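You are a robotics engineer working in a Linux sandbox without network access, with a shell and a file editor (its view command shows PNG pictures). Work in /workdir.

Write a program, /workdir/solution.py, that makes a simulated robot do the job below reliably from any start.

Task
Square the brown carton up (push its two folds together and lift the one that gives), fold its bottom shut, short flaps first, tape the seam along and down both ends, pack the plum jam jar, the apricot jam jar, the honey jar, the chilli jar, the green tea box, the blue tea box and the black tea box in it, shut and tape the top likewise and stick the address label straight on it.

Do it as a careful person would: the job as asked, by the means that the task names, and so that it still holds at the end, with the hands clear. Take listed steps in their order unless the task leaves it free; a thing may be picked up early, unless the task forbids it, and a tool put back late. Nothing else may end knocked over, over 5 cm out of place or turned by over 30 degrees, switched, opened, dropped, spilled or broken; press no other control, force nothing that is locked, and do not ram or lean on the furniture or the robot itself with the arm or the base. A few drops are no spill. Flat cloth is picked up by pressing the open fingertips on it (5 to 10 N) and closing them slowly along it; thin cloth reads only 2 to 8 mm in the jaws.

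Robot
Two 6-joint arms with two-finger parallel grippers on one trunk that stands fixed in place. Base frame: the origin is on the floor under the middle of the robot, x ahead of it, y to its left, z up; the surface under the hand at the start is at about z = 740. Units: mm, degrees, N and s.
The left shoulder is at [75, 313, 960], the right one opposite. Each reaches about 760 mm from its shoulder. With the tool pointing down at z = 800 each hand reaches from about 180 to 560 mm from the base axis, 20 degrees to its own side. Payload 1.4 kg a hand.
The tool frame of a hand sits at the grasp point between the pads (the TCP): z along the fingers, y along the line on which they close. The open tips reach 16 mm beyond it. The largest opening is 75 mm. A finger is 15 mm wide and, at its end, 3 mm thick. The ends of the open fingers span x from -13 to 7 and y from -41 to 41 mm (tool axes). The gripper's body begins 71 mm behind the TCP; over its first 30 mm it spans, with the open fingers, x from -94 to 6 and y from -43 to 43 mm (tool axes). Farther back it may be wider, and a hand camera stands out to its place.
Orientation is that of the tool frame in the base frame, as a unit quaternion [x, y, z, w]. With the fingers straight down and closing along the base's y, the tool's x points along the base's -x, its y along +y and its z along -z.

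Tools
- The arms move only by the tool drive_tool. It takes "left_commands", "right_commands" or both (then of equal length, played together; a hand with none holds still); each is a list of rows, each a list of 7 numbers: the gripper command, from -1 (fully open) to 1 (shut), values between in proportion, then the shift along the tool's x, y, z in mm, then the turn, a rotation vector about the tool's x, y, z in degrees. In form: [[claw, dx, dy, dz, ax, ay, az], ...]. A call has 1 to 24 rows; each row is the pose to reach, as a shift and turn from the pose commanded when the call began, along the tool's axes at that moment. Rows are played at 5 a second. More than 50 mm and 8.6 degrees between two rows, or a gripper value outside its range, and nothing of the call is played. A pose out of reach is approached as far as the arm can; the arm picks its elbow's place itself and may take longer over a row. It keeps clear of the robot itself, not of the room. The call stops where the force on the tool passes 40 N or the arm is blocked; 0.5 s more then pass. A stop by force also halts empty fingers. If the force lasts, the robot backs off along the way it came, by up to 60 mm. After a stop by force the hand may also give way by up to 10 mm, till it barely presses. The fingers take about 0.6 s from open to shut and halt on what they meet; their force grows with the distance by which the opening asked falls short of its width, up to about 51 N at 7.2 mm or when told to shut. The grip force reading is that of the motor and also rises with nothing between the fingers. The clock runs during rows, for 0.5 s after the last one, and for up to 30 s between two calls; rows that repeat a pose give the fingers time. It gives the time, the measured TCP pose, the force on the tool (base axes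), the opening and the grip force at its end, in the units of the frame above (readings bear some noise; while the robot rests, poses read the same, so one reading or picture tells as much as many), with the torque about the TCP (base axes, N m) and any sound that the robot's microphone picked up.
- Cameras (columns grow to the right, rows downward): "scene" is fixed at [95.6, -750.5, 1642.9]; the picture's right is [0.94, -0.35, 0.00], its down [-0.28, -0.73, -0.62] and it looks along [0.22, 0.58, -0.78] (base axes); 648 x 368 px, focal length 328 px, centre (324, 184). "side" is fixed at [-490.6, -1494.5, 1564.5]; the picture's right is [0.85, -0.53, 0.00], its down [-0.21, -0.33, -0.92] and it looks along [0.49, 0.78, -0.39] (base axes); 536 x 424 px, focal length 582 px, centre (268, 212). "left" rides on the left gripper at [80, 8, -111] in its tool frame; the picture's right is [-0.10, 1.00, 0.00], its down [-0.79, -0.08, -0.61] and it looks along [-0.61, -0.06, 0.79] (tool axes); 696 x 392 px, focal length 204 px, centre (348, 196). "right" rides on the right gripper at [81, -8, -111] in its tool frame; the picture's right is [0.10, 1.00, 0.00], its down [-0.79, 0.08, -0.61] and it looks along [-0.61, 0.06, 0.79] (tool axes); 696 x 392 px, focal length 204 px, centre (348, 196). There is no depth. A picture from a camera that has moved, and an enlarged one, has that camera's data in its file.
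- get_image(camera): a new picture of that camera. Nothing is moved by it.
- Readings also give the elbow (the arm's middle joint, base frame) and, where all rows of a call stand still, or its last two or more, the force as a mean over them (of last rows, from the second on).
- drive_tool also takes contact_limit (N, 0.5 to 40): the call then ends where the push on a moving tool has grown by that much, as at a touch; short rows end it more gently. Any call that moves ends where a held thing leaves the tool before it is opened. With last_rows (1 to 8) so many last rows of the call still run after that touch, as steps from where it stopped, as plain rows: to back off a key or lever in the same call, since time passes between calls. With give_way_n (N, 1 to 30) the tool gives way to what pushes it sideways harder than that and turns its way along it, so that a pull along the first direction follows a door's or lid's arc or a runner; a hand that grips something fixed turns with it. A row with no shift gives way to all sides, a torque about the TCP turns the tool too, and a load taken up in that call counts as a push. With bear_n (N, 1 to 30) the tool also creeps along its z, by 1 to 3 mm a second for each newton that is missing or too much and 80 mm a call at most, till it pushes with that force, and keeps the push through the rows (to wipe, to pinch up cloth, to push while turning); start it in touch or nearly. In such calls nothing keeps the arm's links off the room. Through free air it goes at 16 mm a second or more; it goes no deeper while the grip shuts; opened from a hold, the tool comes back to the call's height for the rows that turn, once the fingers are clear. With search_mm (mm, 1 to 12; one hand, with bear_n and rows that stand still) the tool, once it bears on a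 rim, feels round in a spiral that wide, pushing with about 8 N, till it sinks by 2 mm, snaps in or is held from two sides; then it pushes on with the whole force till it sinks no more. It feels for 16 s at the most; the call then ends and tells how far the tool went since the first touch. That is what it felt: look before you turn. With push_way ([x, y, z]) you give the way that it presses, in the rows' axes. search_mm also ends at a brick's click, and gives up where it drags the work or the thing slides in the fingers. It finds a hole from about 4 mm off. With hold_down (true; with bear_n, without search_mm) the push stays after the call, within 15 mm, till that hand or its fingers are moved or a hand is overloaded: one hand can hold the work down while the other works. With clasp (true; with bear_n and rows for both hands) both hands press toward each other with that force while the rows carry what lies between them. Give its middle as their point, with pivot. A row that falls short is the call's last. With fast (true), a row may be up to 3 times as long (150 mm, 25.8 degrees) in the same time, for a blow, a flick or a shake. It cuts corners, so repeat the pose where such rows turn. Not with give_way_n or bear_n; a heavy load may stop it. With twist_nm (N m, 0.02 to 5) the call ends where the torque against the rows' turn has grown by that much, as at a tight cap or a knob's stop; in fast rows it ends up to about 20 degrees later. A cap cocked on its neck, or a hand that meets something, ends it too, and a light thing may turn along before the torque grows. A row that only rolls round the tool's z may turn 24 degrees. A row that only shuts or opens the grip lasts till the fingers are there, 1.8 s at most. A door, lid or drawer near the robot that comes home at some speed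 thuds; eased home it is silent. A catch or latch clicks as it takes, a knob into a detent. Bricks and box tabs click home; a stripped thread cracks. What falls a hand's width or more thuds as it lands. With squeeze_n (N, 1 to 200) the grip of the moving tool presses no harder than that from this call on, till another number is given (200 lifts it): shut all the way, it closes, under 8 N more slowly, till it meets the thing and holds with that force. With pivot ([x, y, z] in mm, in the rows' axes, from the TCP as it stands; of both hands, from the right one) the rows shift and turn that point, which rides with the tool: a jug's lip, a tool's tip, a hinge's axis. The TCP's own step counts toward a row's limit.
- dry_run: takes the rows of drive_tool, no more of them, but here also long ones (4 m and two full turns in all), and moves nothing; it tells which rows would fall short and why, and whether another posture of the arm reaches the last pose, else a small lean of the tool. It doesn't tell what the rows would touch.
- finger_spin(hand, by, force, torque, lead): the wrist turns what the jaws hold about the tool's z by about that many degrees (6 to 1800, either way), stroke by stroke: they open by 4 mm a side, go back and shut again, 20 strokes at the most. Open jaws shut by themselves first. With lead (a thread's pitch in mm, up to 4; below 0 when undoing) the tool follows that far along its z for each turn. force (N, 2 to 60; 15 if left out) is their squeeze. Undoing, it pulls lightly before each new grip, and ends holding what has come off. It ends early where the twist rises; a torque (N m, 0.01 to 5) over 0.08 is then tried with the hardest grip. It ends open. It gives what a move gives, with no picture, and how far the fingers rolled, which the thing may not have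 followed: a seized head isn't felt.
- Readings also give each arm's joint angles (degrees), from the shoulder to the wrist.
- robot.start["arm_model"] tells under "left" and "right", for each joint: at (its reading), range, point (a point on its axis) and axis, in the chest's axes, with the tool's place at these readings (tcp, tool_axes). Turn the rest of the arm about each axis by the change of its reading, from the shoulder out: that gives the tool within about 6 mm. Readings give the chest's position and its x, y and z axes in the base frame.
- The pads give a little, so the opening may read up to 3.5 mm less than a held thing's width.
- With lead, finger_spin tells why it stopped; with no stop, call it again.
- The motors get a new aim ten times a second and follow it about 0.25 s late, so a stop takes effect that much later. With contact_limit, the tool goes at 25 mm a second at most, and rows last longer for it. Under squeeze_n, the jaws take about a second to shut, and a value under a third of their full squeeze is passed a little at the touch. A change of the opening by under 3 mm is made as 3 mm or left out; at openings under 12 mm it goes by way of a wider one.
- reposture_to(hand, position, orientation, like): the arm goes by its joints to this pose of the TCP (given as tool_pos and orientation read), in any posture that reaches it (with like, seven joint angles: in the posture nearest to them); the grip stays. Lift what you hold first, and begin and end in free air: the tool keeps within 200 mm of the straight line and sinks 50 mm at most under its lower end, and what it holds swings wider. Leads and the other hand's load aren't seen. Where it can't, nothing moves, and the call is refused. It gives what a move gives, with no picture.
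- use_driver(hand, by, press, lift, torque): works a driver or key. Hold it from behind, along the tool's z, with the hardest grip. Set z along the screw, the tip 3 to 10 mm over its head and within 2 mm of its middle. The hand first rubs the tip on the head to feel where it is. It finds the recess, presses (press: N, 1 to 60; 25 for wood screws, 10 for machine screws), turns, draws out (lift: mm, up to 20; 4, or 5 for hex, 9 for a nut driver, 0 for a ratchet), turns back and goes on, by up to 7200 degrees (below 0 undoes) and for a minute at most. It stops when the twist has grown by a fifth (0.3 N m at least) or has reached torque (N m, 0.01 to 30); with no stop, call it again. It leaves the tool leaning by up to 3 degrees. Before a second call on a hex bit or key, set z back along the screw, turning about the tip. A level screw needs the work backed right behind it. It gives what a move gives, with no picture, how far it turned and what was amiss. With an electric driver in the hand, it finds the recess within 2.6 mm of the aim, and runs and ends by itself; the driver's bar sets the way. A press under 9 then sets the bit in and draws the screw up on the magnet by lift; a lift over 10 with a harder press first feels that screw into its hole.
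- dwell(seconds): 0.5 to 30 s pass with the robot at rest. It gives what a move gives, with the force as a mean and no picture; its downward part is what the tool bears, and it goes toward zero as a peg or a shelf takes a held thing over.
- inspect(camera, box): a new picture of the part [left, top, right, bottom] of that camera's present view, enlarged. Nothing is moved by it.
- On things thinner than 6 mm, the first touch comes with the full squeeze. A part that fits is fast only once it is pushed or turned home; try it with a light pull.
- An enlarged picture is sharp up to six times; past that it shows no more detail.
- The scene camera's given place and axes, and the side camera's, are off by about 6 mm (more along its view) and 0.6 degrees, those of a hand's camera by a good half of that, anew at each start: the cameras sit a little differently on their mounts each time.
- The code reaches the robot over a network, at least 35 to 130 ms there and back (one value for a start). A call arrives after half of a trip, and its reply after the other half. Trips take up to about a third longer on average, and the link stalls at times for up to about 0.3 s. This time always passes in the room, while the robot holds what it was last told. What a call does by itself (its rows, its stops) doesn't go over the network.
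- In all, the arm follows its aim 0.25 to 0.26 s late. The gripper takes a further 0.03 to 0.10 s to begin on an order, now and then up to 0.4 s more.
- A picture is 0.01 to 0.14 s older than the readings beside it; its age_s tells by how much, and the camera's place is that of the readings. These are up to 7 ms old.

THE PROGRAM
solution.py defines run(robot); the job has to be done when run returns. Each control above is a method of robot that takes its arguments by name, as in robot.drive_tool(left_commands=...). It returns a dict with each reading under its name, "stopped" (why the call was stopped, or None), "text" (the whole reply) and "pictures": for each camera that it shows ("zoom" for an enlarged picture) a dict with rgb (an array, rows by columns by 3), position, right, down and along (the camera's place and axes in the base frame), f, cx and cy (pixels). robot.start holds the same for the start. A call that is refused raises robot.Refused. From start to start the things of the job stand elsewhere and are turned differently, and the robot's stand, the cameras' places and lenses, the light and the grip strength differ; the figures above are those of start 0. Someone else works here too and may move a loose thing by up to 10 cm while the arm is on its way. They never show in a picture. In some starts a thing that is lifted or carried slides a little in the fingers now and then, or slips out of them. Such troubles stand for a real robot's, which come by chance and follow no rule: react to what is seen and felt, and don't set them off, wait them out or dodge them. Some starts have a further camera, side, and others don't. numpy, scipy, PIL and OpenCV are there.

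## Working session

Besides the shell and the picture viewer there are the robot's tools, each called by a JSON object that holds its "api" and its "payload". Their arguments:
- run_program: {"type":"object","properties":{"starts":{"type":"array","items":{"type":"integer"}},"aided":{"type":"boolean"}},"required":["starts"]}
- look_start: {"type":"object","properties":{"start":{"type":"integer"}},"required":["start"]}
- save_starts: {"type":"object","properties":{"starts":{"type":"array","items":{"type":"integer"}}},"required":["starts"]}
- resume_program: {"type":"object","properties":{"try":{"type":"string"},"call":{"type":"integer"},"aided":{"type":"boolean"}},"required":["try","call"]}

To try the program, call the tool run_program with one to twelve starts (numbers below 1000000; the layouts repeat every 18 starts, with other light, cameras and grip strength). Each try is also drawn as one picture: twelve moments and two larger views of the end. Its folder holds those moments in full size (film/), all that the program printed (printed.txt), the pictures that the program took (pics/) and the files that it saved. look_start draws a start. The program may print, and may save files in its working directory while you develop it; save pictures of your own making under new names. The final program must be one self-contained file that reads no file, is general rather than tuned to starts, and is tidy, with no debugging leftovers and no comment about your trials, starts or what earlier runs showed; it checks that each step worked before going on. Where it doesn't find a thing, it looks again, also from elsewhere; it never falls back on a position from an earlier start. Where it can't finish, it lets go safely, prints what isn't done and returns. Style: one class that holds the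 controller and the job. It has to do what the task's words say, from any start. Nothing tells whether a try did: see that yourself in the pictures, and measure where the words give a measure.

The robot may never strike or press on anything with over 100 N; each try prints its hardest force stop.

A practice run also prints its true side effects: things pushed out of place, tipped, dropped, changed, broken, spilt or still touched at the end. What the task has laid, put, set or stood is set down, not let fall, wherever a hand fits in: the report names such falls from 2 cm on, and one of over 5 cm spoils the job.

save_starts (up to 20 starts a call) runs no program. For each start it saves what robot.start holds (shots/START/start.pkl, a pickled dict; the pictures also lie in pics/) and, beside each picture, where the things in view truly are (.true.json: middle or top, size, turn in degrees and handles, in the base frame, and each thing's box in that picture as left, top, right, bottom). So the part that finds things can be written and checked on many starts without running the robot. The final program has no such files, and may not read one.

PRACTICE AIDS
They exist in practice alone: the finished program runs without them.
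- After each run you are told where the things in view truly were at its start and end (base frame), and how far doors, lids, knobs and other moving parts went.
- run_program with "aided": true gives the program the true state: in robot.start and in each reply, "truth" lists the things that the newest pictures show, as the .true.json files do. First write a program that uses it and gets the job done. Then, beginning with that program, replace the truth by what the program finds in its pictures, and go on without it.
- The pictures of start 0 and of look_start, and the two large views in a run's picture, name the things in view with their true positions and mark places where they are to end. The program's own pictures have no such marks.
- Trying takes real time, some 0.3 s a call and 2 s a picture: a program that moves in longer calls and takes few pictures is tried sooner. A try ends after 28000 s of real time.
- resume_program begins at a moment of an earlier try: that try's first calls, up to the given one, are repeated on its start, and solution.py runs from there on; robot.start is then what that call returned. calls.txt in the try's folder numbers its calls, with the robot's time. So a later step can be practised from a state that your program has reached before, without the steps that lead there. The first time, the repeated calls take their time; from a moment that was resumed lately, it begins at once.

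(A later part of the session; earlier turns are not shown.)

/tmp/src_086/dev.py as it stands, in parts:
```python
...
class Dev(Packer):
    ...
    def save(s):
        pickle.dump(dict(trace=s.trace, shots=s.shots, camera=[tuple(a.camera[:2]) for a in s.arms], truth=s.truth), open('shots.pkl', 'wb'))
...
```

View /workdir/view/a.png

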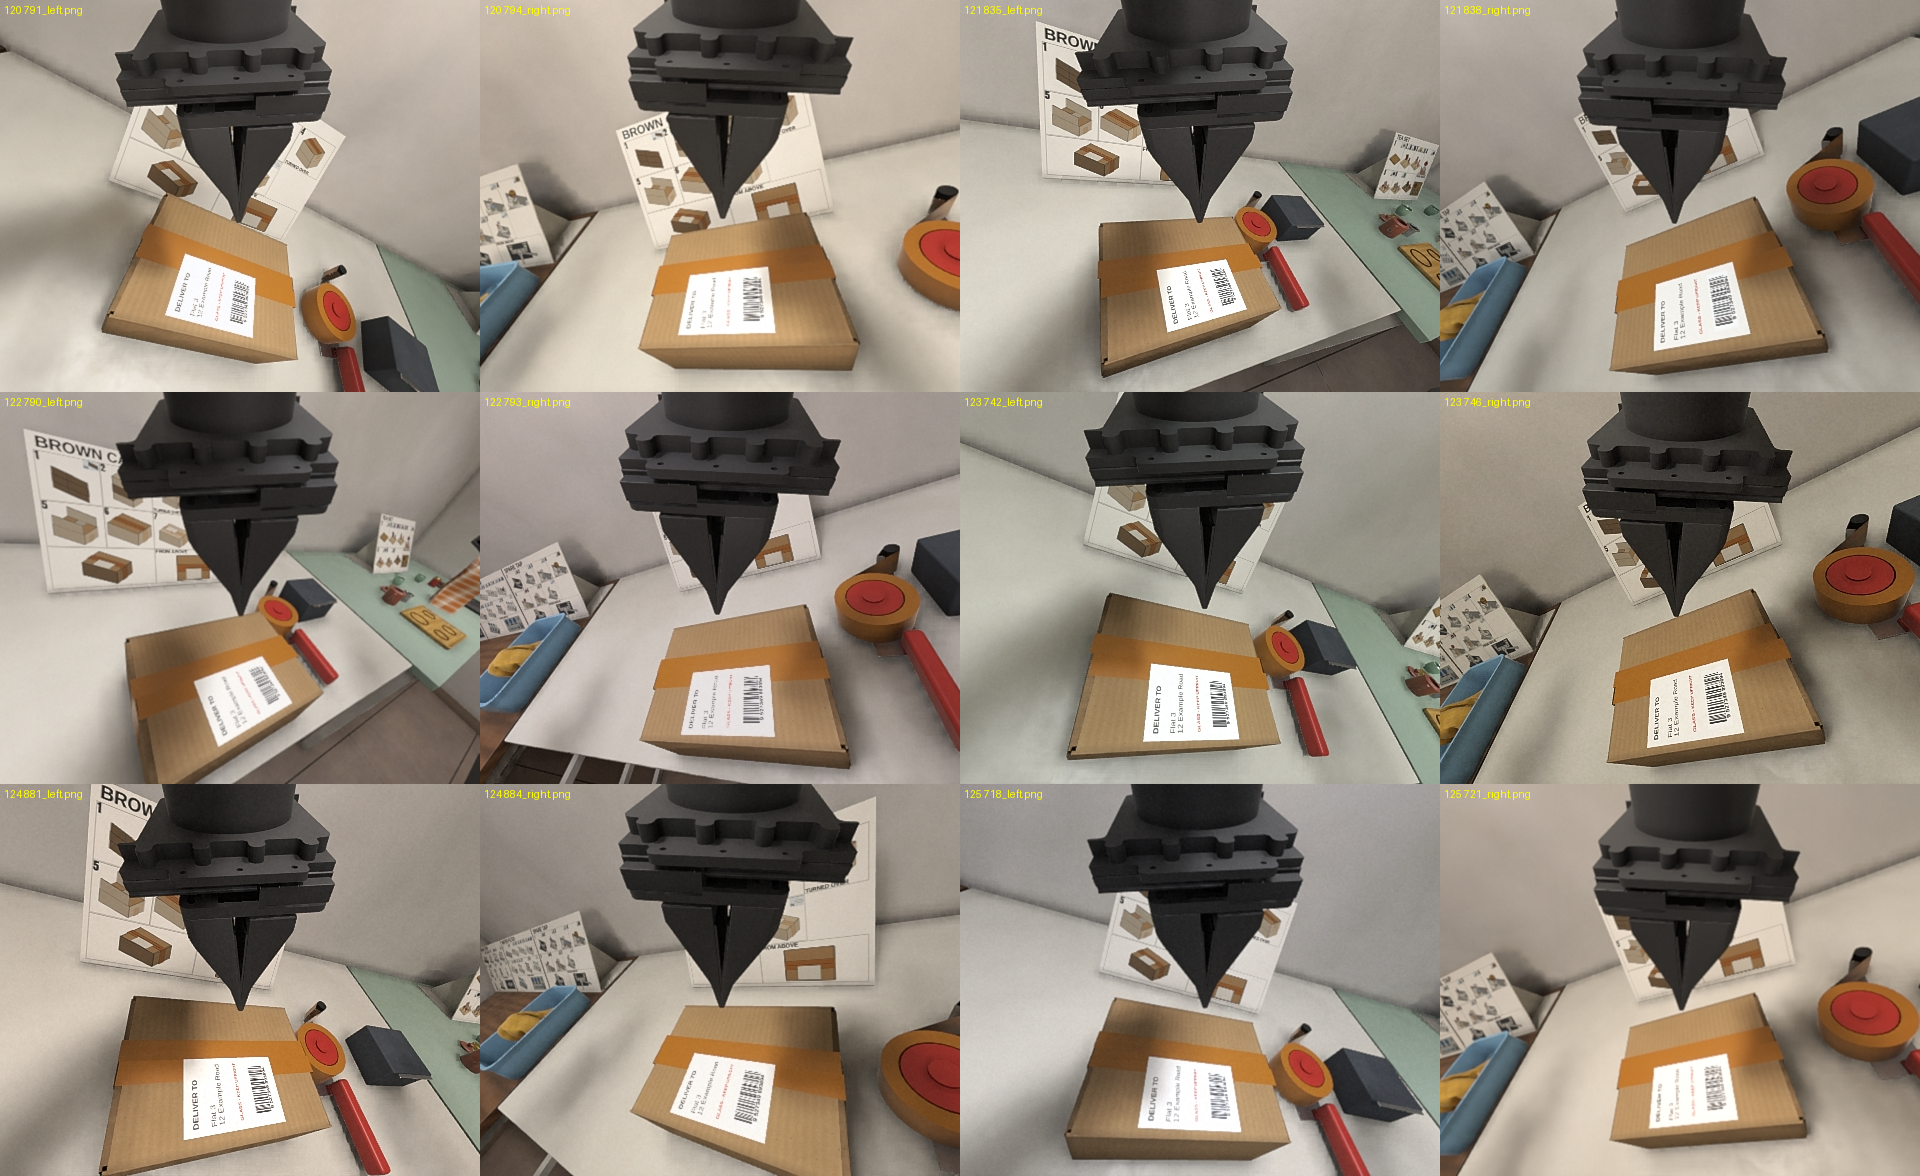

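View /workdir/view/b.png

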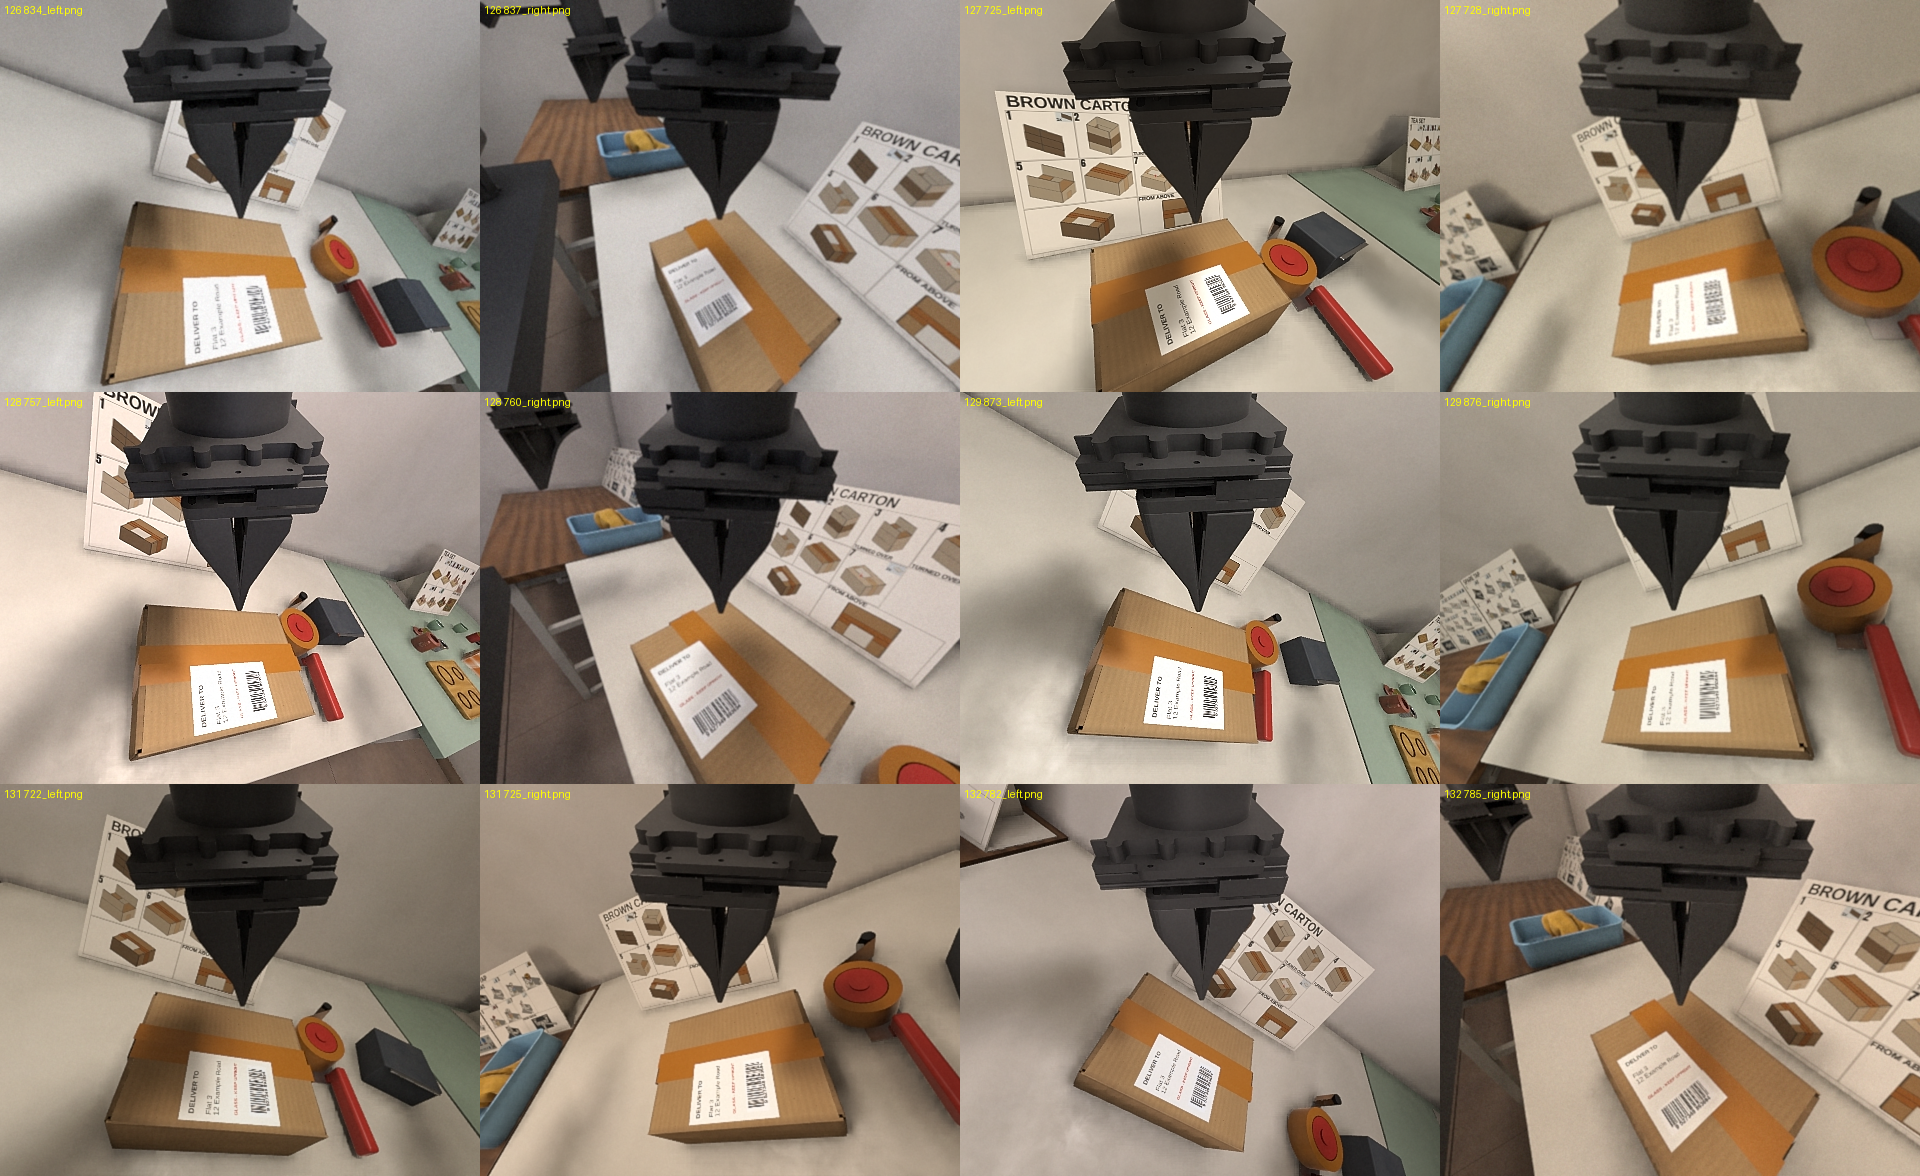

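```bash
cd /workdir && cat > /tmp/walls.py <<'E'
import glob
from PIL import Image, ImageDraw
ds=sorted(glob.glob('/workdir/runs/086_start*'), key=lambda d:int(d.split('start')[1]))
w,h=640,365
W=Image.new('RGB',(3*w,4*h))
for k,d in enumerate(ds):
    im=Image.open(d+'/film.png').convert('RGB').crop((640,617,1280,982))
    ImageDraw.Draw(im).text((4,4),d.split('start')[1],fill='red')
    W.paste(im,(k%3*w,k//3*h))
W.save('/workdir/view/c.png')
E
python /tmp/walls.py
python -m py_compile solution.py && echo compiles
grep -nE "open\(|pickle|truth|\.save|imwrite|np\.load|TODO|debug|start [0-9]|trial|earlier run" solution.py; echo "--"; grep -nE "^(import|from|class|def) " solution.py | head -60; grep -n "print(" solution.py; diff solution.py runs/086_start120/solution.py && echo "same as run 086"
```

```text
compiles
311:    def misses(trial):
312:        points = np.vstack(shape(trial))
1500:    def prise_open(self, left_lean, right_lean):
1535:            self.prise_open(*next(self.leans))
--
6:from collections import namedtuple
7:from contextlib import suppress
8:from itertools import cycle, product
9:from types import SimpleNamespace
11:import cv2
12:import numpy as np
13:from scipy.optimize import least_squares
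14:from scipy.spatial.transform import Rotation
28:def vec(*values):
32:def sin(angle):
36:def cos(angle):
40:def length(v):
44:def unit(v):
48:def heading(v):
52:def level(angle):
57:def wrap(angle, period=360):
61:def rot(axis, angle):
65:def rotvec(R):
69:def frame(z, x):
76:def leaning(toward, angle, x=None):
81:def between(a, b, t):
86:def moved(pose, shift, **changes):
90:def backed(pose, distance, **changes):
95:def touching(point, R, grip=SHUT, force=0.0, normal=Z, span=0.0):
104:def corners(block, grow=0.0):
108:def cylinder(radius, low, high, sides=16):
113:def gap(balls, block):
134:def shoulder(side):
139:def forward(side, q):
157:def inverse(side, p, R):
173:def slack(q):
178:def gravity(q):
188:def yielding(side, q, force, point):
195:def hand_balls(side, width):
209:def camera_axes(picture):
213:def project(view, points):
218:def sample(image, pixels, outside=0.0):
226:def cover(view, parts, grow):
235:def hiding(view, others, parts=None):
255:def look(view, name):
259:def silhouette(view, parts, spacing=5):
286:def edges(view, image, hidden, parts, reach):
303:def fit(views, name, shape, guess, spread, others=(), reaches=(12, 7, 4, 3)):
332:def scan(views, name, shape, guess, span, yaws, others=(), step=8, count=1):
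355:def search(views, name, shape, guess, spread, others, span, turn, step):
366:def carve(views, name, height, others=(), points=GRID):
377:def peaks(chart, count):
389:def place(parts, x):
395:def block_at(x, middle, half):
399:def shifted(x, ahead, left=0.0, turn=0.0):
404:def flat_carton(x):
423:def panels(x, stance):
439:def carton_blocks(x, stance):
443:def carton_shape(stance):
447:def carton_at(x, shear=0, flaps=(0, 0, 0, 0)):
462:def gun_shape(x):
466:def gun_balls(places):
472:def gun_blocks(x):
481:def label_shape(x):
492:def standing(size):
2155:                print(f"Trying again: {trouble}.")
2175:            print("The carton is packed, taped and labelled.")
2179:            print(f"Stopped: {trouble}. Not done: {', '.join(step[0] for step in steps)}.")
same as run 086
```

View /workdir/view/c.png

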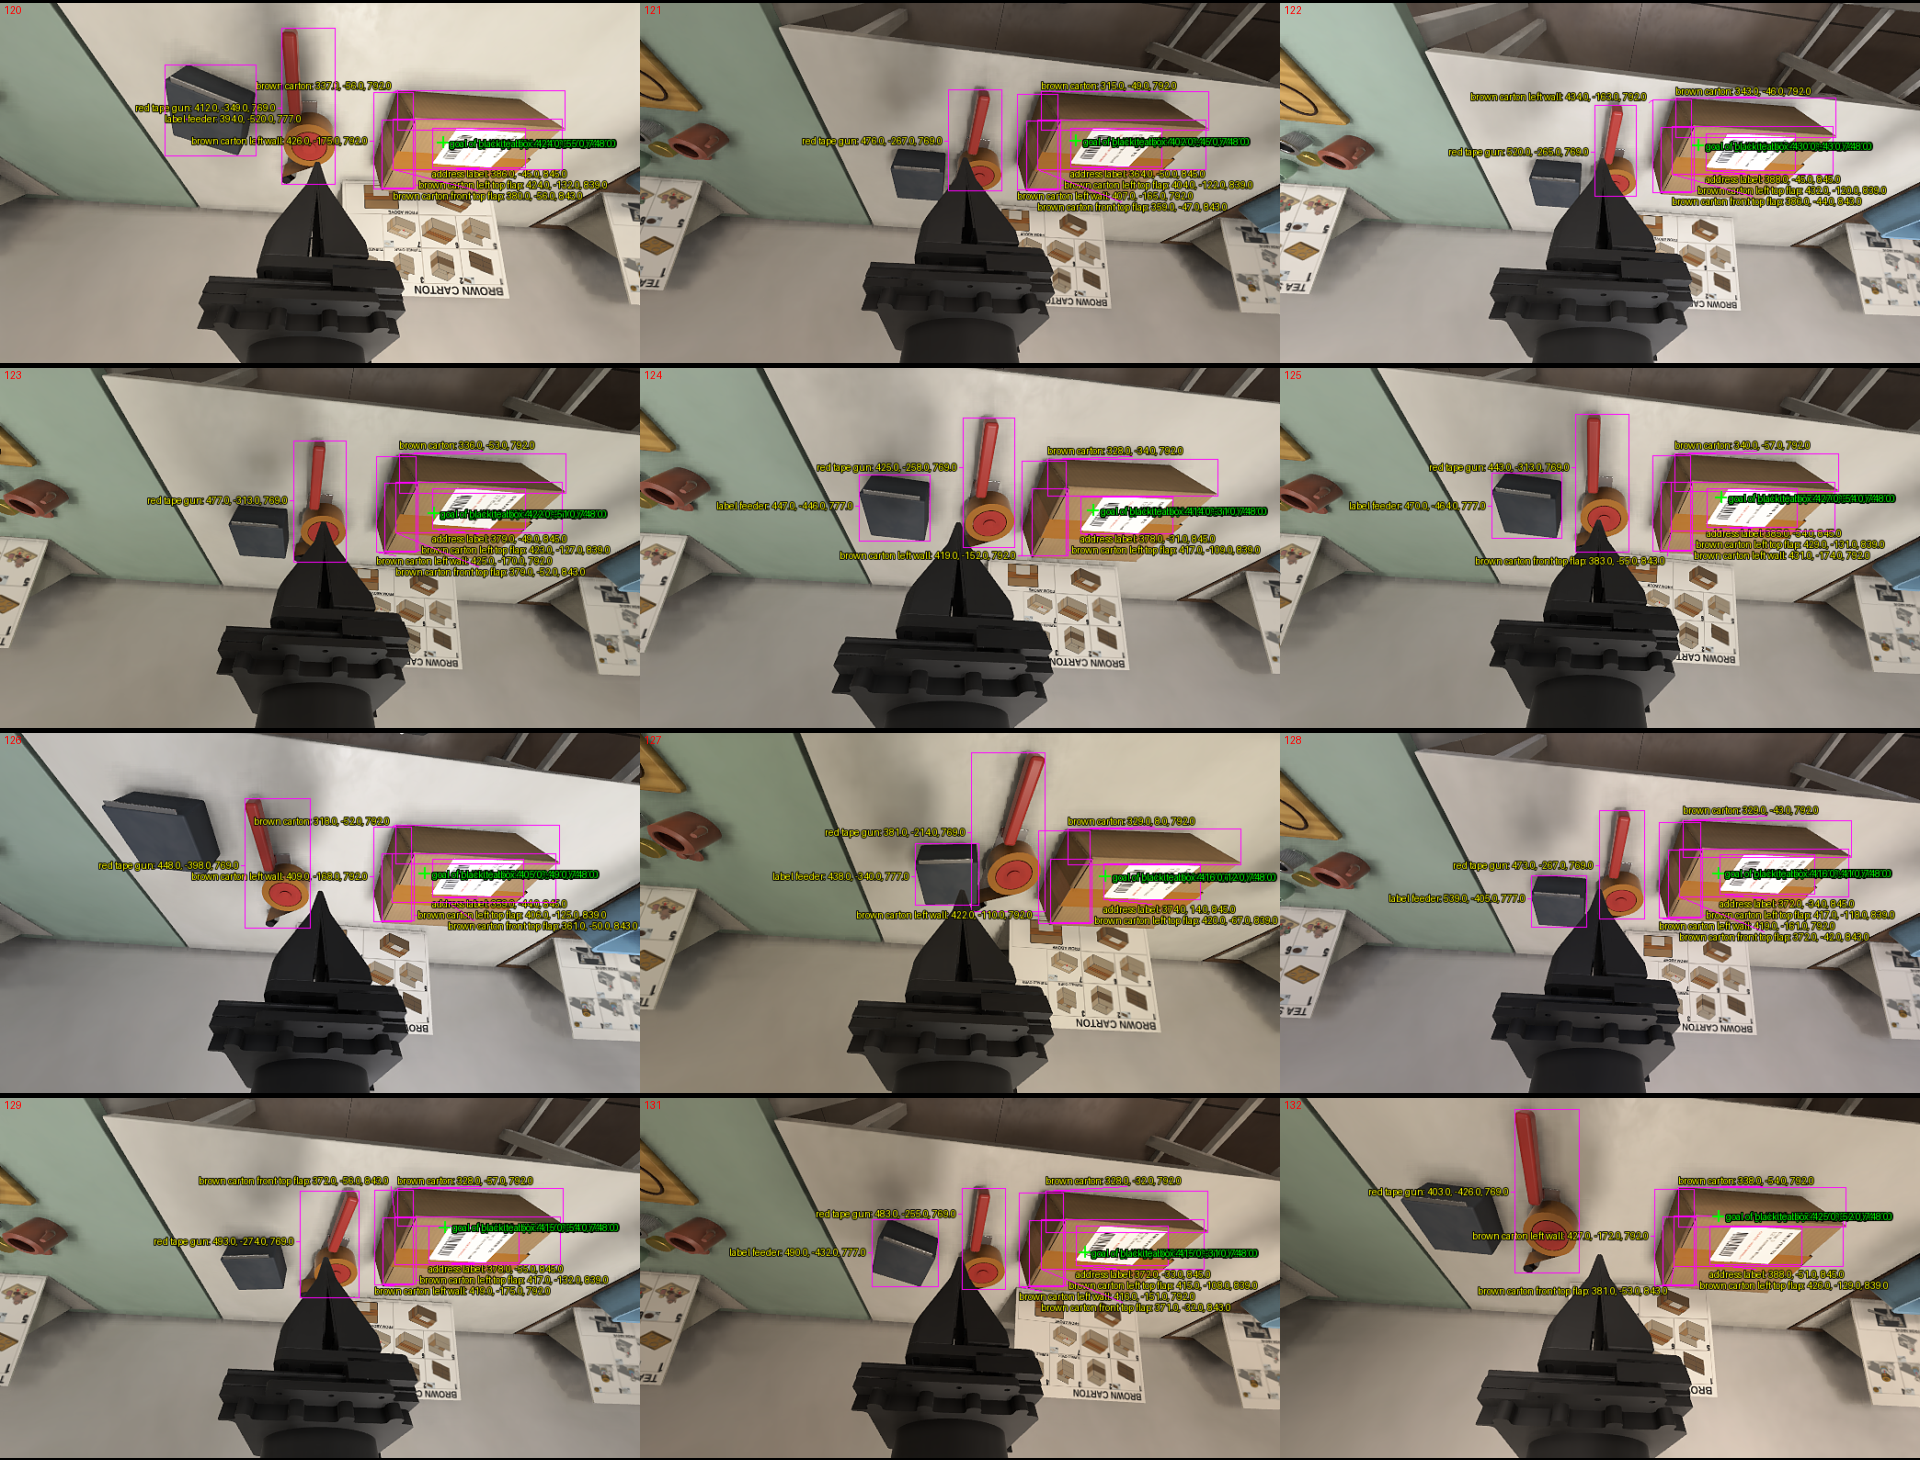

